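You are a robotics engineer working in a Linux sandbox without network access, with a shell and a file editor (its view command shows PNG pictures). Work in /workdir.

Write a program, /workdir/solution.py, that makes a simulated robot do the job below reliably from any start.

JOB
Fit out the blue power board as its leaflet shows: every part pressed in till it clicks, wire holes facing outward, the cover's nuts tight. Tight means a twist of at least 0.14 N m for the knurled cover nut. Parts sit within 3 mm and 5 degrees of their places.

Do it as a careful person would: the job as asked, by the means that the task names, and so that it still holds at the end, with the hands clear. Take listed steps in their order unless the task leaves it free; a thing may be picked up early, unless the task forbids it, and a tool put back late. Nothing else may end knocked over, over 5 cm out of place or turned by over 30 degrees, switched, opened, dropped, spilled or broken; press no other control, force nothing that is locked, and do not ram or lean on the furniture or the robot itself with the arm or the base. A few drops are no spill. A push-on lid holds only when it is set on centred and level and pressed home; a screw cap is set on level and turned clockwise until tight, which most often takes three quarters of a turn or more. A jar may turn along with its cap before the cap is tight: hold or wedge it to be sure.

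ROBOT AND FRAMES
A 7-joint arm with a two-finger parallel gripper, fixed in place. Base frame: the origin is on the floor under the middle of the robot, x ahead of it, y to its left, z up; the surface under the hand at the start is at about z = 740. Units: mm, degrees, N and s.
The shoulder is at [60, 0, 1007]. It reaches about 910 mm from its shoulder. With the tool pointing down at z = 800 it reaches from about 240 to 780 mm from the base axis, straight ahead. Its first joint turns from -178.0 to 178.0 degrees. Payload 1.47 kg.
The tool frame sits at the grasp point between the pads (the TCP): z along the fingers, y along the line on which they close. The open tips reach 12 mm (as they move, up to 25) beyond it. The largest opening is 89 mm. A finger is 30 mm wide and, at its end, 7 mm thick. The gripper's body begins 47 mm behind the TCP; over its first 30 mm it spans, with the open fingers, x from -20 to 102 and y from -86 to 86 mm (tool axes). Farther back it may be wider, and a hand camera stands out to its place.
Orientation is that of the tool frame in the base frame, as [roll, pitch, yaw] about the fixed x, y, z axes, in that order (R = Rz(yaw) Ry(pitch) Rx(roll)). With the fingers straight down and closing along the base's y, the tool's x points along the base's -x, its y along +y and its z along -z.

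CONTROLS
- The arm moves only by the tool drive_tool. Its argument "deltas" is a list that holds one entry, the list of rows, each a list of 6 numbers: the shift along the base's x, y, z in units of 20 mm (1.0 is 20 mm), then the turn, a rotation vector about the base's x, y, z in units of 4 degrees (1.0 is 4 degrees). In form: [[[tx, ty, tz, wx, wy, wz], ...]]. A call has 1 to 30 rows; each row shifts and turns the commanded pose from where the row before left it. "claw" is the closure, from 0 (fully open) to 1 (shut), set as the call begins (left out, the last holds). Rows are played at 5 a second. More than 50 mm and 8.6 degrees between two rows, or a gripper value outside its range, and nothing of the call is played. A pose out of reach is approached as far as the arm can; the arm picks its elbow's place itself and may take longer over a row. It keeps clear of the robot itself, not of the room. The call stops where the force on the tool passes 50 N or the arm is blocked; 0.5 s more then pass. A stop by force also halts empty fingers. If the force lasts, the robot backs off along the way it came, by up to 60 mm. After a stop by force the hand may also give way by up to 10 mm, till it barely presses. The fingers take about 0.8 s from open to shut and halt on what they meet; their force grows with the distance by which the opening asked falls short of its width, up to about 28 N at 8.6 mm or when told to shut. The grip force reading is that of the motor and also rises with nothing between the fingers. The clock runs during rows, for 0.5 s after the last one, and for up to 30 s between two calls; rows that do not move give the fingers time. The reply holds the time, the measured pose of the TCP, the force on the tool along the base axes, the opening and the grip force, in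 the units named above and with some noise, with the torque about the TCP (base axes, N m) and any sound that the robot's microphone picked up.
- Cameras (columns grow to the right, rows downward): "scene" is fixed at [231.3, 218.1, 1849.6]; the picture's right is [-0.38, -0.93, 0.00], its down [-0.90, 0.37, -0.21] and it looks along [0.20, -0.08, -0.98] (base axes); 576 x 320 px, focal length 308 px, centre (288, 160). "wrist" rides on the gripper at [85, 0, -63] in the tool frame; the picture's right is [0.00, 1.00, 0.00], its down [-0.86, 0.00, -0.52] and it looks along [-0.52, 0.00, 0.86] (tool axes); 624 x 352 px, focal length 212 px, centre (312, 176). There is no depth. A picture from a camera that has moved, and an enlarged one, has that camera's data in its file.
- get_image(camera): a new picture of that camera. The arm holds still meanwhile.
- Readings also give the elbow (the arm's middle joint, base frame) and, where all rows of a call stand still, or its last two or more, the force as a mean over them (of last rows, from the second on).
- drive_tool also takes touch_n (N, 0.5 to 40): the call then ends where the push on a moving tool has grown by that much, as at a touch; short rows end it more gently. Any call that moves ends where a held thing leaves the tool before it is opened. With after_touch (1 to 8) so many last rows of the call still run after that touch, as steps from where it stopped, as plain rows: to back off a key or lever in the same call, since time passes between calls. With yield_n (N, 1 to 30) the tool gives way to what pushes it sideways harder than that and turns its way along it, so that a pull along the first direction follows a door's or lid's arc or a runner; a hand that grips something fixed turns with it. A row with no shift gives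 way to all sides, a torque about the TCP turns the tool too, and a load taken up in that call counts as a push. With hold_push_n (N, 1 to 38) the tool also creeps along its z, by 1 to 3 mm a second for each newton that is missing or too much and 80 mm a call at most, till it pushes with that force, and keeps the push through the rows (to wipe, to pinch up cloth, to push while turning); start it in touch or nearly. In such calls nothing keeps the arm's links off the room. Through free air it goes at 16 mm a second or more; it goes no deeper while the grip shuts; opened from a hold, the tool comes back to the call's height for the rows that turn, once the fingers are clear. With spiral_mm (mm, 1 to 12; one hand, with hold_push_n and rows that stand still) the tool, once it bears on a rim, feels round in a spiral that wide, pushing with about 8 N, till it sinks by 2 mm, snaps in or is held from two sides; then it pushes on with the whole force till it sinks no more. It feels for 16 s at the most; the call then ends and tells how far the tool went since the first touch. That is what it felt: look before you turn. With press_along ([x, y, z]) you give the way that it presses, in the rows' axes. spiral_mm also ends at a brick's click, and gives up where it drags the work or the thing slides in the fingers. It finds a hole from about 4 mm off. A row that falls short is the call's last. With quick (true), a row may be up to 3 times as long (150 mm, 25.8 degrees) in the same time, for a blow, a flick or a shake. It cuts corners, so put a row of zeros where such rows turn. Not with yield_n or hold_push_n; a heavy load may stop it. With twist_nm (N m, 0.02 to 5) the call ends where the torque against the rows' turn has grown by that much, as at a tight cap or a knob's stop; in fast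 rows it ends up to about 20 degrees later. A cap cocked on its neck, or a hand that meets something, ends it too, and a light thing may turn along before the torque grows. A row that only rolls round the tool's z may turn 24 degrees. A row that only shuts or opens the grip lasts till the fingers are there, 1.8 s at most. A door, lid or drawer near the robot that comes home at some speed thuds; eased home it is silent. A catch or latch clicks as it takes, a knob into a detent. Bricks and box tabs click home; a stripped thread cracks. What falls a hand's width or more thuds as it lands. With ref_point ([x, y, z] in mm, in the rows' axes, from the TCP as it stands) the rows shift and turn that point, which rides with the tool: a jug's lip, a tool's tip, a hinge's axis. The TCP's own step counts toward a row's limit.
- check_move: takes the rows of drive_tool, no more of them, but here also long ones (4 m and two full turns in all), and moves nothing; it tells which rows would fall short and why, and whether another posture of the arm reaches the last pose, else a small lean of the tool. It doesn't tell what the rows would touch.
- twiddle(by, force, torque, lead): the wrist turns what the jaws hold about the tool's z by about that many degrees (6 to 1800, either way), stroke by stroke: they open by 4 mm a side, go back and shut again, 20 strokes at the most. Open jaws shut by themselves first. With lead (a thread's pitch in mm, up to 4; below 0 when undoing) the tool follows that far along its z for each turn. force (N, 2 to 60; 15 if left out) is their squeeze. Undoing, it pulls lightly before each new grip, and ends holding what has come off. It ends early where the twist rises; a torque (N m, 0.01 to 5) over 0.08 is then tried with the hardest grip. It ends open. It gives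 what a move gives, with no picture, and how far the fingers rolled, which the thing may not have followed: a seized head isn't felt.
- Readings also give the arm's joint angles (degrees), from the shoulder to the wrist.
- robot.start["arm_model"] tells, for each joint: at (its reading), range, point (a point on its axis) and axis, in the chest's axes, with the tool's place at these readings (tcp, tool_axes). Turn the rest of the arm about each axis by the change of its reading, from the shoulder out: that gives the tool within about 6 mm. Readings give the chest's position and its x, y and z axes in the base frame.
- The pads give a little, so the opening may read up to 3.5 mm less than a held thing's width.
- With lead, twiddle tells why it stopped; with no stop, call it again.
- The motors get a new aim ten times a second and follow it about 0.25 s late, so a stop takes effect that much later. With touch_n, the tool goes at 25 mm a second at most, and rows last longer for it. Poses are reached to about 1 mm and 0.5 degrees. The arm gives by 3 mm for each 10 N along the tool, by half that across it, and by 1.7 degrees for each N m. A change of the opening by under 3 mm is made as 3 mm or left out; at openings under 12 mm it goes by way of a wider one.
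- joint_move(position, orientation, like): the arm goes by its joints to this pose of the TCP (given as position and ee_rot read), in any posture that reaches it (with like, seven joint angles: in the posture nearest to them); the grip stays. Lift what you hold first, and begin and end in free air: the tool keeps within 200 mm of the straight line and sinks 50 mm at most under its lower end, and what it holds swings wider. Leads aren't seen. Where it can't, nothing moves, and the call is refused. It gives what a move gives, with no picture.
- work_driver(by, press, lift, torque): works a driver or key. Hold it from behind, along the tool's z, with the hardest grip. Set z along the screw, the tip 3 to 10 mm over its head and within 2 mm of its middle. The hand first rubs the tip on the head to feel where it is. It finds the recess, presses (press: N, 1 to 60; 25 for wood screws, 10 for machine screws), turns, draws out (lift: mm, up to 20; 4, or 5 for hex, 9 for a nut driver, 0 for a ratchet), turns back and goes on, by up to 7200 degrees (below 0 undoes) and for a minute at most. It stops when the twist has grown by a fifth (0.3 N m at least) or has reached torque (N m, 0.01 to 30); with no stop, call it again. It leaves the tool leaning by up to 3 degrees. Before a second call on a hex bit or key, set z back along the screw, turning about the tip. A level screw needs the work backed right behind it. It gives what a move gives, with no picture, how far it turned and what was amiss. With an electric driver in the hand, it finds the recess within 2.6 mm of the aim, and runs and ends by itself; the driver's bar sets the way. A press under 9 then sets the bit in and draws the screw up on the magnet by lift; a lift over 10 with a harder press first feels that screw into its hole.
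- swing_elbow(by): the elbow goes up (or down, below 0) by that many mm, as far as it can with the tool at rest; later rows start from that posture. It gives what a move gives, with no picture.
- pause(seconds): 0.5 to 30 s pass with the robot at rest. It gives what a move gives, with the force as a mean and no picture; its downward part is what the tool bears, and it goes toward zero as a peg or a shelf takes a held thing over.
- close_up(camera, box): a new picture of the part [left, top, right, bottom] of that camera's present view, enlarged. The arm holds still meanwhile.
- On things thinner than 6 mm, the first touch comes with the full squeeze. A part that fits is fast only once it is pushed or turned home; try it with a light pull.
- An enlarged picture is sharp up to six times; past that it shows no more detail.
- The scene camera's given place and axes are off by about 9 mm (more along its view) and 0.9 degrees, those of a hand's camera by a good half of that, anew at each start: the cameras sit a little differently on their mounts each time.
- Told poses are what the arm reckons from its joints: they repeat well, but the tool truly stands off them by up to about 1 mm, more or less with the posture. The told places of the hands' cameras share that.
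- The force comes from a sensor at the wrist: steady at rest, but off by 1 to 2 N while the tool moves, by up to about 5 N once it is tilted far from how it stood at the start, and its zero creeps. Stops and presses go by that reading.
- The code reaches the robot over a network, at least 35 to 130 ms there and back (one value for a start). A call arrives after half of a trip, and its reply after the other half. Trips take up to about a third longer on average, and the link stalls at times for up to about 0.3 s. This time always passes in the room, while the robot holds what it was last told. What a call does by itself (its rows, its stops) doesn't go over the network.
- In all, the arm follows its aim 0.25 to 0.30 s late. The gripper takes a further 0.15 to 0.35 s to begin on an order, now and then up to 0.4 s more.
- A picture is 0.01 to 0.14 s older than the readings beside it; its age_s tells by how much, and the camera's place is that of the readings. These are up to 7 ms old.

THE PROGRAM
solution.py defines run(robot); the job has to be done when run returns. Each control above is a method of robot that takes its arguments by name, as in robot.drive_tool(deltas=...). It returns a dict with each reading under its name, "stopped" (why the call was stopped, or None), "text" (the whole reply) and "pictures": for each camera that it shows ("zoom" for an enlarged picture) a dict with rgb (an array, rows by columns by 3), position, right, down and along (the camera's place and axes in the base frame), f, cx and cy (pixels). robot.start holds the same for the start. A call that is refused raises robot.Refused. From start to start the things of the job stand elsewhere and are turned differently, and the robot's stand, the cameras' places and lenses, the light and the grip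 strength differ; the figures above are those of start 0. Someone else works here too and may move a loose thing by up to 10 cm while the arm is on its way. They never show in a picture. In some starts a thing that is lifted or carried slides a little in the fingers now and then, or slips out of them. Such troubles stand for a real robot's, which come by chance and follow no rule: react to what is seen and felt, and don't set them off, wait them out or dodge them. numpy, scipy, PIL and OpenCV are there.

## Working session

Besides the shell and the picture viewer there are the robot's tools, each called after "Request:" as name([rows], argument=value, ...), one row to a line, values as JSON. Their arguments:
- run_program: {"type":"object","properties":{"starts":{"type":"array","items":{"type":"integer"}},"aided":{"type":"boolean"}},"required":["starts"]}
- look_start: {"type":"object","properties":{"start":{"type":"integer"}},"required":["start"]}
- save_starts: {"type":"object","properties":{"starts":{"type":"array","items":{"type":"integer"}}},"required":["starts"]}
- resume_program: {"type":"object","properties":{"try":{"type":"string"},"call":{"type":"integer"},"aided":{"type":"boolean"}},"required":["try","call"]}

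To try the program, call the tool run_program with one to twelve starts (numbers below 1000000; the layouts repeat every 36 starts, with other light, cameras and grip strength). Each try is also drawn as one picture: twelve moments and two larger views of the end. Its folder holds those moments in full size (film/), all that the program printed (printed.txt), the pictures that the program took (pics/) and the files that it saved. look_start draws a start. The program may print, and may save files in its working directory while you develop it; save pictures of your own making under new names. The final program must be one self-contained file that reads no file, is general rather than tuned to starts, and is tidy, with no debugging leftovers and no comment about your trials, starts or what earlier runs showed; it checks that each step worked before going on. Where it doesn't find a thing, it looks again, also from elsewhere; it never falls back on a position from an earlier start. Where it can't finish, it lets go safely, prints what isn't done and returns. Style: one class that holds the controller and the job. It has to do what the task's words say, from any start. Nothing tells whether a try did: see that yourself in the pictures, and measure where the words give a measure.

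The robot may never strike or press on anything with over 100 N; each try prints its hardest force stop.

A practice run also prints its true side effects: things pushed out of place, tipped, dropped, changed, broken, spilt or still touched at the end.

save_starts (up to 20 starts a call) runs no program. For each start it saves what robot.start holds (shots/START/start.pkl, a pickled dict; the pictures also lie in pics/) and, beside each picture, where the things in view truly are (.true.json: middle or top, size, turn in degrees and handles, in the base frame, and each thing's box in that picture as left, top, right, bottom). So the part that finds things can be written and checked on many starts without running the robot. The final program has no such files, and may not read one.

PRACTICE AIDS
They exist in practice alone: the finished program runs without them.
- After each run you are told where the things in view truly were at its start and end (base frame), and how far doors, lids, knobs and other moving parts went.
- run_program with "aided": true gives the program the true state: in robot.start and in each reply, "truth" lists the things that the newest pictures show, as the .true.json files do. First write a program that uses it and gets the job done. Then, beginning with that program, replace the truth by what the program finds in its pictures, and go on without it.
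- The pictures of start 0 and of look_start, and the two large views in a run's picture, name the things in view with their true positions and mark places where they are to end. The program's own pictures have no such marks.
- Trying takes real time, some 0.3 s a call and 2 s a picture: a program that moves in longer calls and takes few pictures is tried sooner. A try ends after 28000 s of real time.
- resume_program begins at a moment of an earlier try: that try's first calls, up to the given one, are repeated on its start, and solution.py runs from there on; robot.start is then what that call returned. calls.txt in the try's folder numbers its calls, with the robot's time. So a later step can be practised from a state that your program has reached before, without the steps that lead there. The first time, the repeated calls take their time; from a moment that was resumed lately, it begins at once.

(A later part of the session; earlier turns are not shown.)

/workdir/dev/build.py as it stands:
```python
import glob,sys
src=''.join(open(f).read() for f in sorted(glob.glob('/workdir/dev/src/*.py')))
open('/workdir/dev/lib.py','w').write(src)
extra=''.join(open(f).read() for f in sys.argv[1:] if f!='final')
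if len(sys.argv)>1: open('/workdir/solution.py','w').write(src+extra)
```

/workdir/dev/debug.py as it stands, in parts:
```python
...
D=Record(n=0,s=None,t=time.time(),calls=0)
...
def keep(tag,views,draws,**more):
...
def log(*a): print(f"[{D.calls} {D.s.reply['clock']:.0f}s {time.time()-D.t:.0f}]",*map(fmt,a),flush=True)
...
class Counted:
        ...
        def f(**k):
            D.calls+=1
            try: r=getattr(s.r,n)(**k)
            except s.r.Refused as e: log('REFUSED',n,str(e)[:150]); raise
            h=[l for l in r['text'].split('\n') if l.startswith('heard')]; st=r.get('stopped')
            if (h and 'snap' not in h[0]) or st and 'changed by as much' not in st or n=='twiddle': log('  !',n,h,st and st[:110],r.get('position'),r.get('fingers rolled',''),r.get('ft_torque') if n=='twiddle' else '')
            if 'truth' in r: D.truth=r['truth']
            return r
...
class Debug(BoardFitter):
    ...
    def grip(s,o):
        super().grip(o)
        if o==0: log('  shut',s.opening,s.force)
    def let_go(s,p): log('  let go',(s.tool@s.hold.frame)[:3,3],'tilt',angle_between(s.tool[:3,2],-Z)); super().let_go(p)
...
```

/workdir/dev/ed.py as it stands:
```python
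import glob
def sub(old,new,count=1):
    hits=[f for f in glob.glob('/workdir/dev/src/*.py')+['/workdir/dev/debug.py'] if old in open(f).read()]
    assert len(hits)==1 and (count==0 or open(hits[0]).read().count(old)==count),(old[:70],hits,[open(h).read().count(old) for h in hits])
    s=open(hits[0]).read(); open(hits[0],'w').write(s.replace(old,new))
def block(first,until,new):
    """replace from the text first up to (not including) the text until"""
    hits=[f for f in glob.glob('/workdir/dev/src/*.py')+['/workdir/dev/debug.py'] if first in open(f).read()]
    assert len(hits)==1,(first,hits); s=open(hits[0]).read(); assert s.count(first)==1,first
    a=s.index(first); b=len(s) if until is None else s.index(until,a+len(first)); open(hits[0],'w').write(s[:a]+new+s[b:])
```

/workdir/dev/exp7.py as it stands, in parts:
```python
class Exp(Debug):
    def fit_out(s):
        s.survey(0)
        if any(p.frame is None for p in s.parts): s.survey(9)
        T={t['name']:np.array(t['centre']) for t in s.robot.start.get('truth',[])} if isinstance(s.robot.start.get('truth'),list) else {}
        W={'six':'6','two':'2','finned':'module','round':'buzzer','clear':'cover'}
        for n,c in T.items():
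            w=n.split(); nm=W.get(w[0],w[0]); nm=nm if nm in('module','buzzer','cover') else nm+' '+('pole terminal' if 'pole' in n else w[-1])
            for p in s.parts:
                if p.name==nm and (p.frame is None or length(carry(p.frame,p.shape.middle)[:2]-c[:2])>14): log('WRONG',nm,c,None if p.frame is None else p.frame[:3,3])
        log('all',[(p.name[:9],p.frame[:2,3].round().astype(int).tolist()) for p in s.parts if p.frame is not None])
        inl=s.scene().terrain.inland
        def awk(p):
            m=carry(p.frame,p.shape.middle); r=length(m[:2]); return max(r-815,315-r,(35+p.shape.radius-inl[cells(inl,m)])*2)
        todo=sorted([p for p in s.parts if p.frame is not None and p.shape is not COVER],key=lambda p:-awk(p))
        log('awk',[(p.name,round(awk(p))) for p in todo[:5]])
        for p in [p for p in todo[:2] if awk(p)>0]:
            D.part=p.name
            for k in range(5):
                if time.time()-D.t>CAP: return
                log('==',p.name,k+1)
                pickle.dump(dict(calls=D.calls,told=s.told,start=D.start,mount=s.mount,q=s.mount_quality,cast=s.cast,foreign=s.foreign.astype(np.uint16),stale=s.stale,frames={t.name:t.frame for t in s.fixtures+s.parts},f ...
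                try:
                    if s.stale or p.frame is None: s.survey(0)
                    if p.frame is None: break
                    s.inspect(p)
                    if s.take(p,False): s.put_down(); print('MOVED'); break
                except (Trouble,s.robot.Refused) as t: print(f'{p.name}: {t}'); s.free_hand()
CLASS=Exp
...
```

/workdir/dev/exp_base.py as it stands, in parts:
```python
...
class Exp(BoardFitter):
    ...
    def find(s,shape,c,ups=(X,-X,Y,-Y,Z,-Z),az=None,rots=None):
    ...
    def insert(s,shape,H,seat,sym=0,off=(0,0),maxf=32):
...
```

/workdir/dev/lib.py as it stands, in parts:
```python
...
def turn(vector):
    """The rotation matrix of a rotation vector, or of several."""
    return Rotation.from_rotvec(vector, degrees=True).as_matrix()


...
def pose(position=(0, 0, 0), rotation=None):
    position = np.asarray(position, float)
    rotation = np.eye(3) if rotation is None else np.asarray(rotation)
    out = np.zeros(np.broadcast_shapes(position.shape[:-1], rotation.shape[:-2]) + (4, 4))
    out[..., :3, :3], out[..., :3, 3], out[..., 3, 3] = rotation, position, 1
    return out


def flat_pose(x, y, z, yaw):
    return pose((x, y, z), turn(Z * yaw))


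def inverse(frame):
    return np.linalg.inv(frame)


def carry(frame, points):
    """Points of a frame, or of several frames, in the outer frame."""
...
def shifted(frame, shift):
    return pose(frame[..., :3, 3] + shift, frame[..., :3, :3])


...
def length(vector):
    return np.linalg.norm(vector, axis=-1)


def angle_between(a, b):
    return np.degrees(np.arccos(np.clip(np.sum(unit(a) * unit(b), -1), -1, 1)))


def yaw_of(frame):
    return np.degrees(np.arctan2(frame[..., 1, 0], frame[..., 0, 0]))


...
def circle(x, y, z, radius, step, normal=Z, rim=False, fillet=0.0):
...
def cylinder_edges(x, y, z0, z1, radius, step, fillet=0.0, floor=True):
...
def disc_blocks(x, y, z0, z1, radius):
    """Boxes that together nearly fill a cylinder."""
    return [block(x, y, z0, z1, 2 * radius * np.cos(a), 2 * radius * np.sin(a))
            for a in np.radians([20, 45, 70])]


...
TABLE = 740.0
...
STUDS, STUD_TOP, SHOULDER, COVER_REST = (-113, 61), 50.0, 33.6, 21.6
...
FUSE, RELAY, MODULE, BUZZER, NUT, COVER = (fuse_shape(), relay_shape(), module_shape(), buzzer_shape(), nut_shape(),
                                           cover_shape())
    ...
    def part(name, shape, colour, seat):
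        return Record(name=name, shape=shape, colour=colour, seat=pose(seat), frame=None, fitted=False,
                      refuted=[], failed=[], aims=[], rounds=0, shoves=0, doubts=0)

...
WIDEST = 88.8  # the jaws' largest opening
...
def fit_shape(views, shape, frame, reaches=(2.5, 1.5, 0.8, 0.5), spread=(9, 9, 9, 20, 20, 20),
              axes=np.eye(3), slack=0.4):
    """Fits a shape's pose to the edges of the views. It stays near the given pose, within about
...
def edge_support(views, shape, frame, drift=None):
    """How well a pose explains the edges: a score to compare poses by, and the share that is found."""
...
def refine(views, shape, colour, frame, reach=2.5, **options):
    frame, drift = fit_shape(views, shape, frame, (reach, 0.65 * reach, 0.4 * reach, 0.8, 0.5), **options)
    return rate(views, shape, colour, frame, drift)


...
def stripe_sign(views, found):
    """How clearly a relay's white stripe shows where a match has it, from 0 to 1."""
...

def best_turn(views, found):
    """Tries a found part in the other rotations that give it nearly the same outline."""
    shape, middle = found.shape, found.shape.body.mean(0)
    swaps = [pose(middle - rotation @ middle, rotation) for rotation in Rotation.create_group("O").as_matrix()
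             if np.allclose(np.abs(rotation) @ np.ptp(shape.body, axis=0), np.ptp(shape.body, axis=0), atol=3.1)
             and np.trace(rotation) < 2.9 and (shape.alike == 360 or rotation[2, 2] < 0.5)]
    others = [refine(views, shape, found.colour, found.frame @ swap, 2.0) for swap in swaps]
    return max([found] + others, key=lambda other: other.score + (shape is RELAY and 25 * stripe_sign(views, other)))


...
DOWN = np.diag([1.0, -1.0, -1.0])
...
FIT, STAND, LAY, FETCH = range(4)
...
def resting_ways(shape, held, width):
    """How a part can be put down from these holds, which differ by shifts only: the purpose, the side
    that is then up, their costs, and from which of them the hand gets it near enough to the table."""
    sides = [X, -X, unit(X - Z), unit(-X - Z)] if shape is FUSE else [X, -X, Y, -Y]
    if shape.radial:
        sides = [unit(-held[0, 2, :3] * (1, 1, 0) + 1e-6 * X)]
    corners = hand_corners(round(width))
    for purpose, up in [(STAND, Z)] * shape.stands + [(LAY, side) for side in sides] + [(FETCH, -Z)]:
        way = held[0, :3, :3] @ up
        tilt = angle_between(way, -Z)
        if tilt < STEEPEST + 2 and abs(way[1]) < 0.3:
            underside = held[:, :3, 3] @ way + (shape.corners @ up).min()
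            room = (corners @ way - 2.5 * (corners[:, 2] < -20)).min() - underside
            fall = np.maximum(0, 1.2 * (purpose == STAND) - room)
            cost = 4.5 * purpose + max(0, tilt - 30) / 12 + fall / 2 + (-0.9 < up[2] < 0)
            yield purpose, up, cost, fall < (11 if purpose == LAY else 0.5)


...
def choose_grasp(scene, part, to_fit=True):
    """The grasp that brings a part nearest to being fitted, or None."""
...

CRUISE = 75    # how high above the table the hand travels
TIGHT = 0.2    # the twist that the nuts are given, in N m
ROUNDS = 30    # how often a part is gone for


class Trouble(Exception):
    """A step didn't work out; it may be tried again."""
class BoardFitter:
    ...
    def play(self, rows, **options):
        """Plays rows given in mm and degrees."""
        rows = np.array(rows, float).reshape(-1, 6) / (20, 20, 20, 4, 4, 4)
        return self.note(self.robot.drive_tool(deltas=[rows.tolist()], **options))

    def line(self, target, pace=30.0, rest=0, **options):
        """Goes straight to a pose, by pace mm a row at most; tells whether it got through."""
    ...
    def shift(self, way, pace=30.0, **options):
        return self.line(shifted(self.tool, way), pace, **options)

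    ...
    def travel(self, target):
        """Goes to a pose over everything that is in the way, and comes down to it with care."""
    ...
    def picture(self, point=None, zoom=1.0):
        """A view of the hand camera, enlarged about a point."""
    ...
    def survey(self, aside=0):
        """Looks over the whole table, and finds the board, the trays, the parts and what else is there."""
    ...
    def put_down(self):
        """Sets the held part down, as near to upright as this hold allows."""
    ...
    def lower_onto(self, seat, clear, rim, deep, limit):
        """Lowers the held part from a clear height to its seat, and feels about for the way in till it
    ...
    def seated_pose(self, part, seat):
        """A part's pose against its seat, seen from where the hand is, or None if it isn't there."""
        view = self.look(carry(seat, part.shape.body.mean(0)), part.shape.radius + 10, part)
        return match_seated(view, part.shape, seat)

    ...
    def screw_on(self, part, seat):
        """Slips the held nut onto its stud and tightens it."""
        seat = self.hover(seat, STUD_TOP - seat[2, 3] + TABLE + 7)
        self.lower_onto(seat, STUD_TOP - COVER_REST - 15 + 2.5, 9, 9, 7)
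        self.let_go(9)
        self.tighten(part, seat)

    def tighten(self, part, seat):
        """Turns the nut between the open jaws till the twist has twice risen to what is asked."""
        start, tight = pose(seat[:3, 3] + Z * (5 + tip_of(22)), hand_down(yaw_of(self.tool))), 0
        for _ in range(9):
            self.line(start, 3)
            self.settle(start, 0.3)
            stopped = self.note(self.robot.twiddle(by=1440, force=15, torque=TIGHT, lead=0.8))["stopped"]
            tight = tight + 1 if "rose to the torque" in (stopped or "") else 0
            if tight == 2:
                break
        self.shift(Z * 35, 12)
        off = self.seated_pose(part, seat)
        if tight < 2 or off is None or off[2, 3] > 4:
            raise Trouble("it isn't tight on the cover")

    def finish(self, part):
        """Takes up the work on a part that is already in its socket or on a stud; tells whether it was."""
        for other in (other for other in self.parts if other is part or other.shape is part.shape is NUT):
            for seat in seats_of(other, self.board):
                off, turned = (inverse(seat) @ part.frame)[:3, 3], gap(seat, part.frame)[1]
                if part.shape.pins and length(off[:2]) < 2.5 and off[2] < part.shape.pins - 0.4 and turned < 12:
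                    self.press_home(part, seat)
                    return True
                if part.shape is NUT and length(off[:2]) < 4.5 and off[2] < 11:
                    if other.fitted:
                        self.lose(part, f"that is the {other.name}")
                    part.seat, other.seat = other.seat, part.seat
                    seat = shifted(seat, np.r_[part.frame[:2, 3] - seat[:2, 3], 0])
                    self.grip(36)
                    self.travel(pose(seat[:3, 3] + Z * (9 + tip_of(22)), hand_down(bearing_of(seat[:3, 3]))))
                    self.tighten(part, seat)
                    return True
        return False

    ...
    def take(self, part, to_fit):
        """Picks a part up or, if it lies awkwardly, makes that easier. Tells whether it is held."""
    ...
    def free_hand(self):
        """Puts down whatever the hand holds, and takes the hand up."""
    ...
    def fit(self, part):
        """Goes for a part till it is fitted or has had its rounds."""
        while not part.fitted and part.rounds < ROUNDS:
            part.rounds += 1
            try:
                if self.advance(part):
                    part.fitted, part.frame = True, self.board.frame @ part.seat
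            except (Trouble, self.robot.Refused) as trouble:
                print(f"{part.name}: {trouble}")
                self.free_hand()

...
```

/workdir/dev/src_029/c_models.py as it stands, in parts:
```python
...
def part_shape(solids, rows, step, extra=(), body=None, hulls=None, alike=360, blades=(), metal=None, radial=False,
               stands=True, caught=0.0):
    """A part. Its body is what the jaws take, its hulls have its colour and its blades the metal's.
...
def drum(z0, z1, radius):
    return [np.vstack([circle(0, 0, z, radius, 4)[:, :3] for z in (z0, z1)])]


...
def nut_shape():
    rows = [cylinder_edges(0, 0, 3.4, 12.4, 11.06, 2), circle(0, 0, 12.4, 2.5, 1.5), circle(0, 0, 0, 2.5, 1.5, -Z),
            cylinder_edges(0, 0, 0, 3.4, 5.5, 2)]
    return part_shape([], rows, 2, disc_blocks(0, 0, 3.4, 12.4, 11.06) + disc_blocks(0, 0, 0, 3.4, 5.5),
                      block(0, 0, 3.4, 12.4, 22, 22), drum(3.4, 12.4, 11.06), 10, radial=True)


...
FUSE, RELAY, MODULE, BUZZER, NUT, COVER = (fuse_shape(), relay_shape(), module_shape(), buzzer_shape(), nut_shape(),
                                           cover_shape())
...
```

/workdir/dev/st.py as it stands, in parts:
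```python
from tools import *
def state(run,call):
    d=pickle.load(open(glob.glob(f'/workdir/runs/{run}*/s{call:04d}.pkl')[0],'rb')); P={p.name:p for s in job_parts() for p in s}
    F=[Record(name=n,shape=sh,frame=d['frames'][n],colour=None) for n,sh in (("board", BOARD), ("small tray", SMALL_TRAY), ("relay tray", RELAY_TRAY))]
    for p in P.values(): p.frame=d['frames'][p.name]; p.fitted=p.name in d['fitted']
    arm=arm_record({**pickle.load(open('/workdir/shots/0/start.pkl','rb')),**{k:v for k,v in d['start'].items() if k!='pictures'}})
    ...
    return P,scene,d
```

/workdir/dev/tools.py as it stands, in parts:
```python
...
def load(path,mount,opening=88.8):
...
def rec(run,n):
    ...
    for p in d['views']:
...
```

View /tmp/a.jpg

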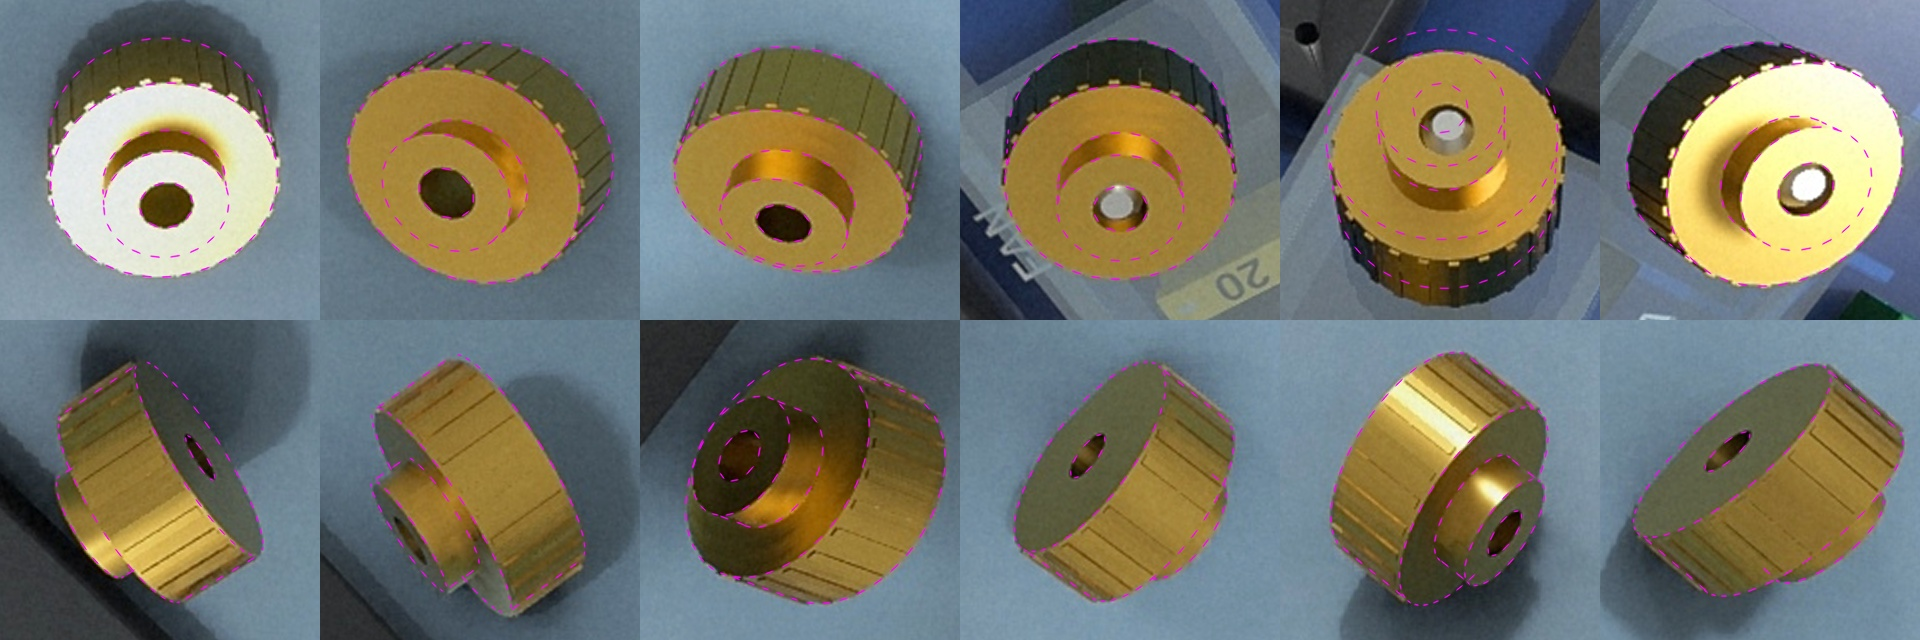

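```bash
cd /workdir/dev; export OMP_NUM_THREADS=1 OPENBLAS_NUM_THREADS=1; grep -n "def part_shape" -A18 src/c_models.py; cat > /tmp/e.py <<'E'
import sys; sys.path.insert(0,'/workdir/dev')
from ed import *
block("def nut_shape():","def cover_shape","""def nut_shape():
    rows = [cylinder_edges(0, 0, 4, 13, 11.06, 2), circle(0, 0, 13, 2.5, 1.5), circle(0, 0, 0, 2.5, 1.5, -Z),
            cylinder_edges(0, 0, 0, 4, 6, 2)]
    return part_shape([], rows, 2, disc_blocks(0, 0, 4, 13, 11.06) + disc_blocks(0, 0, 0, 4, 6),
                      block(0, 0, 4, 13, 22, 22), drum(4, 13, 11.06), 10, radial=True)


""")
E
python3 /tmp/e.py; python3 build.py; cat > /tmp/n3.py <<'E'
import sys; sys.path.insert(0,'/workdir/dev')
from tools import *
rows=pickle.load(open('/tmp/nuts.pkl','rb')); mid=NUT.body.mean(0)
for run,n,name,up,low in rows:
    if run=='026_start60' and 85<n<114 or run=='027_start96' and n>83 and n not in(89,92): continue
    r=rec(run,n); f=r.got@pose(Z*-.6)
    a=refine(r.views,NUT,'brass',f,1.2); b=refine(r.views,NUT,'brass',f@pose(mid)@pose(rotation=turn(X*180))@pose(-mid),2.0)
    if run=='029_start170': print(run,n,up,low,'| %.0f %.2f %.2f | %.0f %.2f %.2f'%(a.score,a.share,a.fill,b.score,b.share,b.fill))
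    else: print('%.0f'%(a.score-b.score),end=' ')
E
python3 /tmp/n3.py
```

```text
52:def part_shape(solids, rows, step, extra=(), body=None, hulls=None, alike=360, blades=(), metal=None, radial=False,
53-               stands=True, caught=0.0):
54-    """A part. Its body is what the jaws take, its hulls have its colour and its blades the metal's.
55-    It looks the same when turned about its z by alike degrees; if radial, its body is round.
56-    Its socket keeps it upright once it is no more than caught above its seat."""
57-    shape = solid_shape(solids, rows + list(blades), step, extra, alike=alike, metal=metal, radial=radial,
58-                        stands=stands, caught=caught, blades=[samples[:, :3] for samples in blades])
59-    shape.body = np.array(body or solids[0][0], float)
60-    shape.hulls = hulls or [box_corners(shape.body)]
61-    shape.corners = np.vstack([box_corners(box) for box in shape.boxes])
62-    shape.middle = (shape.corners.min(0) + shape.corners.max(0)) / 2
63-    shape.core = 0.6 * box_corners(shape.body) + 0.4 * shape.body.mean(0)
64-    shape.radius = length(shape.corners - shape.middle).max()
65-    shape.pins = -shape.corners[:, 2].min()
66-    return shape
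67-
68-
69-def drum(z0, z1, radius):
70-    return [np.vstack([circle(0, 0, z, radius, 4)[:, :3] for z in (z0, z1)])]
32 38 35 37 37 35 38 32 33 29 31 39 32 37 41 37 40 29 43 45 30 34 35 39 39 43 36 43 38 47 25 44 42 24 21 36 30 39 28 44 45 45 23 38 30 029_start170 102 [-0.01 -0.01 1] 0.35 | 100 0.75 0.68 | 70 0.47 0.68
029_start170 109 [-0.03 1 -0] -0.38 | 122 0.66 0.83 | 103 0.55 0.83
029_start170 113 [-0 1 -0] -1.04 | 137 0.76 0.83 | 100 0.49 0.83
029_start170 117 [0.01 0 1] -1.97 | 99 0.75 0.71 | 120 0.70 0.71
029_start170 124 [-0 -0.01 1] 34.67 | 110 0.59 0.76 | 104 0.54 0.76
029_start170 126 [-0.02 -0.01 1] 33.34 | 111 0.59 0.77 | 132 0.69 0.77
029_start170 128 [-0.01 -0 1] 33.4 | 133 0.74 0.78 | 137 0.71 0.78
029_start170 130 [-0.02 0 1] 33.45 | 131 0.72 0.78 | 136 0.69 0.78
029_start170 132 [-0.01 -0 1] 33.27 | 113 0.59 0.77 | 136 0.70 0.78
029_start170 134 [-0.01 -0 1] 33.5 | 129 0.72 0.77 | 135 0.70 0.77
029_start170 136 [-0 0 1] 33.16 | 118 0.63 0.78 | 134 0.69 0.78
029_start170 138 [-0.01 -0 1] 33.48 | 113 0.58 0.77 | 137 0.70 0.78
32 41 
```

```bash
cd /workdir/dev; export OMP_NUM_THREADS=1 OPENBLAS_NUM_THREADS=1; for d in ../runs/02[4-9]_*; do grep -B2 -m40 "twiddle" $d/printed.txt 2>/dev/null | grep push | sed 's/.*no snap \([-0-9.]*\).*/\1/' | tr '\n' ' '; done; echo; python3 - <<'E'
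import glob,re
for d in sorted(glob.glob('/workdir/runs/02[4-9]_*')):
    T={};cur=None
    try: L=open(d+'/printed.txt').read().split('\n')
    except: continue
    for l in L:
        m=re.match(r'\[(\d+) (\d+)s (\d+)\] +(.*)',l)
        if not m: continue
        if m.group(4).startswith('=='): cur=m.group(4)[3:].rsplit(' ',1)[0]; T.setdefault(cur,[int(m.group(2)),0,0]); T[cur][2]+=1
        if cur: T[cur][1]=int(m.group(2))
    print(d[-13:],sorted([(b-a,n,k) for k,(a,b,n) in T.items()])[::-1][:3])
E
cat > /tmp/n4.py <<'E'
import sys; sys.path.insert(0,'/workdir/dev')
from st import *
def show(tag,sc,p):
    t=time.time(); g=choose_grasp(sc,p)
    print(tag,g and ('FSLK'[g.purpose],round(g.cost,1),'risk',round(g.risk,1),'tilt',round(angle_between(g.tool[:3,2],-Z)),g.held[:3,3].round(1),g.held[1,:3].round(1)),'%.0fs'%(time.time()-t))
    if g: print('    ways',[('FSLK'[w[0]],w[1].round(1),w[2].round(1),w[3]) for w in resting_ways(NUT,g.held[None],g.width)])
    return g
P,scene,d=state('029_start170',1173); p=P['right nut']
for tag,f in (('upside down',pose((346,-252,753),turn(X*180))),('rim',pose((373,-295,751.06),turn(X*-90))),('rim2',pose((373,-295,751.06),turn(Z*130)@turn(X*-90))),('rim3',pose((373,-295,751.06),turn(Z*50)@turn(X*-90))),('on stud',d['frames']['board']@p.seat@pose(Z*9,turn(X*180)))):
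    p.frame=f; show(tag,scene(p),p)
E
python3 /tmp/n4.py
```

```text
4.6 4.5 4.7 4.5 5 5.1 5.3 4.3 4.6 5.7 4.4 5.3 3.8 4.8 5.2 4.2 5.7 4.9 5.1 5 4.9 5.1 5 3.6 4.4 5.1 5.2 5.7 5.6 4.2 -2.5 5.3 4.5 
s/024_start12 [(506, 12, 'blue fuse'), (280, 3, '2 pole terminal'), (263, 1, 'right nut')]
s/024_start14 [(270, 6, 'purple fuse'), (269, 1, 'left nut'), (266, 1, 'right nut')]
s/024_start27 [(420, 10, 'purple fuse'), (271, 6, '6 pole terminal'), (262, 2, 'teal relay')]
ns/024_start3 [(267, 1, 'left nut'), (253, 1, 'right nut'), (236, 3, 'orange fuse')]
s/025_start12 []
s/026_start41 [(2208, 15, 'left nut'), (722, 13, 'right nut'), (373, 7, 'brown fuse')]
s/026_start47 [(274, 1, 'right nut'), (259, 1, 'left nut'), (185, 3, 'red fuse')]
s/026_start56 [(355, 2, 'right nut'), (346, 6, '6 pole terminal'), (293, 5, 'orange fuse')]
s/026_start60 [(969, 18, 'black relay'), (842, 30, 'left nut'), (779, 5, 'right nut')]
s/027_start73 [(357, 2, 'left nut'), (278, 2, 'teal relay'), (277, 1, 'right nut')]
s/027_start79 [(368, 4, 'grey relay'), (271, 1, 'right nut'), (258, 1, 'left nut')]
s/027_start88 [(324, 2, 'left nut'), (281, 2, 'module'), (250, 1, 'right nut')]
s/027_start96 [(1183, 30, 'right nut'), (262, 1, 'left nut'), (253, 5, 'blue fuse')]
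/028_start121 []
/028_start123 []
/028_start125 []
/028_start127 []
/028_start129 []
/028_start131 []
/028_start132 []
/028_start133 []
/028_start134 []
/028_start137 []
/028_start138 []
/028_start142 []
/029_start157 [(283, 1, 'right nut'), (272, 4, '3 pole terminal'), (260, 1, 'left nut')]
/029_start167 [(358, 3, 'buzzer'), (276, 1, 'right nut'), (273, 1, 'left nut')]
/029_start168 [(384, 3, 'left nut'), (274, 5, 'blue fuse'), (269, 1, 'right nut')]
/029_start169 [(315, 5, 'orange fuse'), (315, 1, 'left nut'), (247, 1, 'right nut')]
/029_start170 [(4857, 11, 'right nut'), (445, 8, 'brown fuse'), (313, 1, 'left nut')]
/029_start174 [(268, 1, 'right nut'), (266, 1, 'left nut'), (180, 3, 'orange fuse')]
upside down ('K', np.float64(15.4), 'risk', np.float64(1.9), 'tilt', 0, array([ 0. ,  0. , 13.6]), array([-0.,  1.,  0.])) 1s
    ways [('K', array([-0., -0., -1.]), array([13.5]), array([ True]))]
rim ('L', np.float64(10.6), 'risk', np.float64(1.6), 'tilt', 0, array([-8.5, -0.1, 20.6]), array([1., 0., 0.])) 1s
    ways [('L', array([ 0., -1.,  0.]), array([9.]), array([ True]))]
rim2 ('L', np.float64(10.6), 'risk', np.float64(1.6), 'tilt', 0, array([-8.5, -0.1, 20.6]), array([ 1., -0., -0.])) 1s
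    ways [('L', array([-0., -1.,  0.]), array([9.]), array([ True]))]
rim3 ('L', np.float64(10.6), 'risk', np.float64(1.6), 'tilt', 0, array([ 8.5,  0.1, 15.1]), array([-1., -0., -0.])) 1s
    ways [('L', array([ 0., -1.,  0.]), array([9.]), array([ True]))]
on stud ('K', np.float64(18.9), 'risk', np.float64(5.4), 'tilt', 0, array([ 0. , -0.1, 16.7]), array([ 1., -0., -0.])) 1s
    ways [('K', array([-0., -0., -1.]), array([13.5]), array([ True]))]
```

```bash
cd /workdir/runs; python3 - <<'E'
import glob,re
for d in sorted(glob.glob('/workdir/runs/0[12]*_*')):
    try: L=open(d+'/printed.txt').read().split('\n')
    except: continue
    ins=None;sh=None; nsh=sum('  shut' in l for l in L); out=[]
    for i,l in enumerate(L):
        m=re.search(r'insp (.*?) \[(.*?)\]',l)
        if m: ins=m.groups()
        if re.search(r'x\d+ cover',l): ins=('cover','')
        m=re.match(r'\[(\d+) (\d+)s',l)
        if '  shut' in l: sh=(int(m.group(1)),int(m.group(2)))
        if 'left the tool' in l and sh:
            nx=[x for x in L[i:i+8] if 'survey' in x]
            out.append(f"   {ins} +{int(m.group(1))-sh[0]} calls +{int(m.group(2))-sh[1]}s at {re.findall(r'(\[[-0-9. ]+\])',l)[-1]} {nx[0][nx[0].find('new'):][:60] if nx else ''}")
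    if nsh>15: print(d[-12:],nsh,len(out))
    for o in out: print(o)
E
```

```text
Traceback (most recent call last):
  File "<stdin>", line 14, in <module>
IndexError: list index out of range
```

```bash
cd /workdir/runs; python3 - <<'E'
import glob,re
for d in sorted(glob.glob('/workdir/runs/0[12]*_*')):
    try: L=open(d+'/printed.txt').read().split('\n')
    except: continue
    ins=None;sh=None; nsh=sum('  shut' in l for l in L); out=[]
    for i,l in enumerate(L):
        m=re.search(r'insp (.*?) \[(.*?)\]',l)
        if m: ins=m.groups()
        if re.search(r'x\d+ cover',l): ins=('cover','')
        m=re.match(r'\[(\d+) (\d+)s',l)
        if '  shut' in l: sh=(int(m.group(1)),int(m.group(2)))
        if 'left the tool' in l and sh:
            nx=[x for x in L[i:i+8] if 'survey' in x]
            out.append(f"   {ins} +{int(m.group(1))-sh[0]}c +{int(m.group(2))-sh[1]}s at {l[l.rfind('['):].strip()[:22]} {nx[0][nx[0].find('new'):][:45] if nx else ''}")
    if nsh>15: print(d[-12:],nsh,len(out),end='; ')
    for o in out: print('\n'+o,end='')
    if out: print()
E
```

```text
s/017_start0 32 3; 
   ('orange fuse', ' 550.3 -259.5  755.6') +36c +44s at [553.8, -260.8, 788.0] 
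   ('blue fuse', ' 725.9 -318.1  742.5') +5c +3s at [608.1, -344.9, 848.2] new []
   ('yellow fuse', ' 336.  -326.4  748.9') +2c +1s at [335.9, -326.3, 811.5] 
/020_start14 105 1; 
   ('red fuse', '606.6 -102.9 747.9') +25c +35s at [620.6 -99.2 776.7] 
/020_start27 102 6; 
   ('purple fuse', '547.1 -307.6 754.4') +18c +22s at [550.5 69.6 790.3] new [[purple fuse [554 55 760]] [cover [673 -
   ('orange fuse', '483.2 -310.7 748.1') +25c +35s at [473 -309.8 776.6] 
   ('orange fuse', '592.5 -215.1 754.1') +2c +1s at [592.3 -216.8 828.6] new [[orange fuse [592 -214 751]] [cover [673
   ('blue fuse', '599 -297.8 754.4') +38c +49s at [601.9 -294.7 788.4] 
   ('right nut', '325.2 -257.2 746.7') +5c +4s at [528.4 -111.8 846.5] new [[orange fuse [601 -215 762]] [right nut 
   ('buzzer', '707.8 280.3 749.9') +4c +2s at [708 280.4 843.9] new [[buzzer [708 280 745]]]
/020_start28 125 5; 
   ('purple fuse', '548.3 -409.5 755.8') +38c +53s at [551.5 -400.8 787.6] 
   ('brown fuse', '572.9 -457.9 741.7') +5c +5s at [459.5 -420 859] new [[brown fuse [321 -383 742]] [cover [379 
   ('right nut', '535.9 -164.8 783.8') +2c +1s at [537.7 -164.7 851.1] new []
   ('right nut', '535.1 -170.6 783.6') +2c +1s at [536.6 -171.2 852.8] new []
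   ('teal relay', '393.6 265.4 757.7') +5c +4s at [545.5 63.2 864.2] new [[teal relay [503 159 759]]]
s/020_start3 91 0; /024_start12 47 2; 
   ('cover', '') +5c +2s at [672.9 144.9 818.3] new [[cover [676 147 740]]]
   ('2 pole terminal', '517.8 -78.1 753.7') +5c +3s at [479.5 -29.7 848.7] new [[2 pole terminal [415 -90 748]]]
/024_start14 44 1; 
   ('red fuse', '611.7 -96.9 747.5') +101c +106s at [490.6 98.7 838.5] new [[orange fuse [774 -271 742]] [red fuse [
/024_start27 39 1; 
   ('2 pole terminal', '729.2 -32.6 747.4') +6c +4s at [720.3 -49.2 847.3] new [[2 pole terminal [656 -111 748]]]
s/024_start3 33 0; /026_start41 22 3; 
   ('left nut', '340 45 783.9') +4c +2s at [343.5 45.1 873] new [[black relay [697 267 765]] [grey relay 
   ('left nut', '332.5 54.7 783.8') +2c +2s at [332.7 54.6 850.9] new [[left nut [327 63 777]]]
   ('left nut', '326 62.8 784.3') +8c +8s at [333.8 326.1 829.4] new [[module [355 261 759]]]
/026_start47 37 0; /026_start56 38 1; 
   ('yellow relay', '296.1 368.6 758.3') +5c +3s at [445.8 271.6 860.7] new [[yellow relay [408 328 754]] [buzzer [45
/026_start60 24 3; 
   ('blue fuse', '698.7 -212.9 743.1') +46c +69s at [700.2 -218.6 765.1] new [[blue fuse [641 -229 741]] [cover [724 1
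   ('right nut', '610.4 62.1 784.4') +4c +2s at [617.2 60.4 881.6] new [[right nut [606 50 778]]]
   ('right nut', '605.9 47.7 786.2') +4c +2s at [521.9 -179.6 863.5] new []
/027_start73 39 0; /027_start79 34 0; /027_start88 33 0; /027_start96 36 0; 029_start157 39 1; 
   ('3 pole terminal', '356.3 -308.1 747.7') +5c +4s at [367.1 -302 838.6] new [[3 pole terminal [310 -355 753]]]
029_start167 34 0; 029_start168 39 0; 029_start169 35 0; 029_start170 24 1; 
   ('right nut', '373.4 -289 749.4') +5c +5s at [372.3 -291 846.5] new [[right nut [346 -252 754]] [buzzer [583 
029_start174 37 0; 
```

```bash
cd /workdir/dev; export OMP_NUM_THREADS=1 OPENBLAS_NUM_THREADS=1; cat > /tmp/e.py <<'E'
import sys; sys.path.insert(0,'/workdir/dev')
from ed import *
sub('''def best_turn(views, found):''','''def telling_marks(views, found):
    """What a match's score leaves out: a relay's stripe, and that a nut's collar hardly shows from above."""
    if found.shape is RELAY:
        return 25 * stripe_sign(views, found)
    return 9 * (found.shape is NUT and found.frame[2, 2] < -0.8)


def best_turn(views, found):''')
sub("key=lambda other: other.score + (shape is RELAY and 25 * stripe_sign(views, other)))","key=lambda other: other.score + telling_marks(views, other))")
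sub("""            cost = 4.5 * purpose + max(0, tilt - 30) / 12 + fall / 2 + (-0.9 < up[2] < 0)
            yield purpose, up, cost, fall < (11 if purpose == LAY else 0.5)""",
"""            cost = (8 if shape is NUT else 4.5) * purpose + max(0, tilt - 30) / 12 + fall / 2 + (-0.9 < up[2] < 0)
            yield purpose, up, cost, fall < (11 if purpose == LAY else 7 if shape is NUT else 0.5)""")
sub("""        self.lower_onto(seat, STUD_TOP - COVER_REST - 15 + 2.5, 9, 9, 7)
""","""        self.lower_onto(seat, STUD_TOP - COVER_REST - 15 + 2.5, 9, 9, 7)
        if (self.tool @ self.hold.frame)[2, 3] < seat[2, 3] + 0.3:
            raise Trouble("it slides past the thread")
""")
sub("for _ in range(9):\n            self.line(start, 3)","for _ in range(7):\n            self.line(start, 3)")
sub("            if tight == 2:\n","            if tight == 2 or self.opening < 18:\n")
sub("if part.shape is NUT and length(off[:2]) < 4.5 and off[2] < 11:","if part.shape is NUT and length(off[:2]) < 4.5 and off[2] < 11 and part.frame[2, 2] > 0.8:")
sub("""CRUISE = 75    # how high above the table the hand travels
TIGHT = 0.2    # the twist that the nuts are given, in N m
ROUNDS = 30    # how often a part is gone for
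""","""CRUISE = 75      # how high above the table the hand travels
TIGHT = 0.2      # the twist that the nuts are given, in N m
ROUNDS = 30      # how often a part is gone for
PATIENCE = 1500  # and for how many seconds
""")
sub('''        """Goes for a part till it is fitted or has had its rounds."""
        while not part.fitted and part.rounds < ROUNDS:''','''        """Goes for a part till it is fitted, or has had its rounds or its time."""
        until = self.reply["clock"] + PATIENCE
        while not part.fitted and part.rounds < ROUNDS and self.reply["clock"] < until:''')
E
python3 /tmp/e.py; python3 build.py; python3 /tmp/n4.py; cat exp6.py | head -40; python3 - <<'E'
import json,glob
t=json.load(open(glob.glob('/workdir/shots/0/pics/*scene.true.json')[0])); print(str(t)[:700])
E
```

```text
upside down ('L', np.float64(23.4), 'risk', np.float64(5.9), 'tilt', 67, array([-5.2,  0. , 18.6]), array([-0.7, -0.7, -0. ])) 2s
    ways [('L', array([ 0.7, -0.7,  0. ]), array([17.5]), array([ True])), ('K', array([-0., -0., -1.]), array([27.1]), array([ True]))]
rim ('S', np.float64(14.0), 'risk', np.float64(3.6), 'tilt', 67, array([-4.8,  0.1, 29.8]), array([-1., -0.,  0.])) 1s
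    ways [('S', array([0., 0., 1.]), array([10.4]), array([ True])), ('L', array([ 0., -1.,  0.]), array([19.1]), array([ True]))]
rim2 ('S', np.float64(14.0), 'risk', np.float64(3.6), 'tilt', 67, array([-4.8,  0.1, 29.8]), array([-1.,  0.,  0.])) 1s
    ways [('S', array([0., 0., 1.]), array([10.4]), array([ True])), ('L', array([-0., -1.,  0.]), array([19.1]), array([ True]))]
rim3 ('S', np.float64(17.3), 'risk', np.float64(5.6), 'tilt', 53, array([ 1.1,  0.1, 29.9]), array([-1., -0., -0.])) 1s
    ways [('S', array([0., 0., 1.]), array([11.8]), array([ True])), ('L', array([ 0., -1.,  0.]), array([17.9]), array([ True]))]
on stud ('K', np.float64(29.4), 'risk', np.float64(5.4), 'tilt', 0, array([ 0. , -0.1, 16.7]), array([ 1., -0., -0.])) 1s
    ways [('K', array([-0., -0., -1.]), array([24.]), array([ True]))]
RESUME='/workdir/runs/024_start12/s0165.pkl'
class Exp(Debug):
    def push(s,height,rim,limit):
        first, sent, clicks = s.tool[:3, 3], np.zeros(3), s.clicks
        for k in range(14):
            step = np.r_[GAIN * s.force[:2] * (s.force[2] > 2), -1.9*(s.force[2]<limit)]
            s.play([np.r_[step, 0, 0, 0], np.zeros(6), np.zeros(6)])
            sent += step
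            log(height(),s.force,'sent',sent,'went',s.tool[:3,3]-first,turn_vector(s.tool[:3,:3]@R0.T) if k else '',np.array(s.reply['ft_torque']).round(2).tolist())
            if k==0: R0=s.tool[:3,:3]
            if s.clicks > clicks or s.force[2]>limit: break
        for w in (X,-X,-X,X,Y,-Y,-Y,Y):
            if s.clicks>clicks: break
            s.play([np.r_[w*1.5, 0, 0, 0], np.zeros(6), np.zeros(6)]); sent+=w*1.5
            log('wiggle',w,height(),s.force,'went',s.tool[:3,3]-first)
        log('snap',s.clicks>clicks)
        s.play([np.r_[0.9 * (s.tool[:3, 3] - first - sent), 0, 0, 0], np.zeros(6), np.zeros(6)])
    def fit_out(s):
        p=s.parts[0]; D.part=p.name
        p.frame=pickle.load(open('/workdir/runs/024_start12/x011_insp.pkl','rb'))['got']
        seat=min(seats_of(p,s.board),key=lambda f:gap(f,p.frame)[1])
        try: s.press_home(p,seat)
        except Trouble as t: print(t)
GAIN=.2
CLASS=Exp
{'time_s': 0.0, 'things': [{'name': 'blue power board', 'centre': [545.0, 53.0, 765.0], 'size': [256.0, 146.0, 50.0], 'yaw': -89.0, 'tilt': 0, 'foot_top_z': [740.0, 790.0], 'box': [257, 105, 334, 164]}, {'name': 'clear fuse cover', 'centre': [665.0, 76.0, 747.0], 'size': [194.0, 34.0, 15.0], 'yaw': -89.0, 'tilt': 0, 'foot_top_z': [740.0, 755.0], 'box': [252, 95, 302, 121]}, {'name': 'black relay', 'centre': [540.0, 404.0, 754.0], 'size': [28.0, 28.0, 36.0], 'yaw': -136.0, 'tilt': 90, 'foot_top_z': [740.0, 768.0], 'box': [200, 164, 212, 174]}, {'name': 'grey relay', 'centre': [345.0, 166.0, 754.0], 'size': [28.0, 28.0, 36.0], 'yaw': -28.0, 'tilt': 90, 'foot_top_z': [740.0, 768.0], 'box': [284
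```

```bash
cd /workdir/dev; export OMP_NUM_THREADS=1 OPENBLAS_NUM_THREADS=1; cat > exp8.py <<'E'

import os
def variant():
    for k in range(20):
        try: os.mkdir(f'/tmp/variant{k}'); return k
        except FileExistsError: pass
FL=pose((0,0,17),turn(X*180))
_mc=match_cover
def match_cover(views,frame):
    if frame[2,3]<TABLE+3: return _mc(views,frame)
    fits=[fit_shape(views,COVER,frame@pose((0,y,z),turn((r,p,0))),(3,2,1.2,.8),(4,4,4,8,4,3)) for y in (-3,3) for z in (-3,3) for r in (-24,-12,0,12,24) for p in (-10,-5,0,5,10)]
    f,dr=max(fits,key=lambda fit:edge_support(views,COVER,*fit)[0]); sh=edge_support(views,COVER,f,dr)[1]
    log(keep('cover',views,[(COVER,f)],prior=frame,truth=D.cov),'cover6',carry(f,COVER.middle),yaw_of(f),f[2,:3].round(2).tolist(),sh)
    return Record(frame=f,share=sh)
class Exp(Debug):
    pretend=0; drops=[]; onstud=0
    def tighten(s,part,seat): s.shift(Z*35,12); log('WOULD TIGHTEN'); s.seated_pose(part,seat)
    def inspect(s,part):
        super().inspect(part)
        if s.pretend and part.shape is NUT: s.pretend-=1; part.frame=part.frame@FL; log('pretend')
    def screw_on(s,part,seat):
        try: super().screw_on(part,seat)
        except Trouble:
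            if s.onstud and s.hold: s.onstud=0; s.let_go(9); s.shift(Z*35,12); log('left on stud')
            raise
    def put_on_cover(s,part,seat):
        if not s.drops: return super().put_on_cover(part,seat)
        x,y,yaw=s.drops.pop(0)
        s.travel(shifted(seat@flat_pose(x,y,0,yaw),Z*60)@inverse(s.hold.frame))
        s.hold=None; s.grip(WIDEST); s.play(np.zeros((4,6)))
        s.survey(0); s.travel(pose(seat[:3,3]+Z*170-X*40,DOWN)); s.picture()
        D.cov=[t for t in D.truth if 'cover' in t['name']]; log('DROPPED',x,y,yaw,D.cov,'found',None if part.frame is None else part.frame[:3,3])
        t=D.cov[0]; part.frame=flat_pose(*t['centre'],t['yaw'])@pose(Z*-7.5)
        raise Trouble('dropped')
    def turn_over(s,p,n):
        D.part=p.name
        for k in range(n+2):
            try:
                log('== turning',k); Debug.inspect(s,p)
                if p.frame[2,2]<(-.9 if n==2 else .3): break
                p.frame=p.frame@FL
                if s.take(p,False): s.put_down()
            except (Trouble,s.robot.Refused) as t:
                print(f'{p.name}: {t}'); s.free_hand()
                if s.stale or p.frame is None: s.survey(0)
        p.aims=[]
    def fit_out(s):
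        v=variant(); log('VARIANT',v)
        s.survey(0); P={p.name:p for p in s.parts}; L,R=P['left nut'],P['right nut']
        if v==4: s.drops=[(10,30,8),(0,8,0),(-20,65,-15),(25,-25,20)]
        if v==5: s.drops=[(0,45,12),(30,12,-5),(-10,80,25),(0,-20,0)]
        s.fit(P['cover'])
        if v<4:
            s.turn_over(L,2); s.pretend=int(v>=2); s.onstud=v==3; s.fit(L)
            if v<2: s.turn_over(R,1); s.fit(R)
        s.free_hand(); log('END',[p.name for p in s.parts if p.fitted])
CLASS=Exp
CAP=1150
E
rm -rf /tmp/variant*; python3 build.py debug.py exp8.py; python3 -c "
import sys; sys.path.insert(0,'/workdir'); import solution; print('ok')"
```

```text
ok
```

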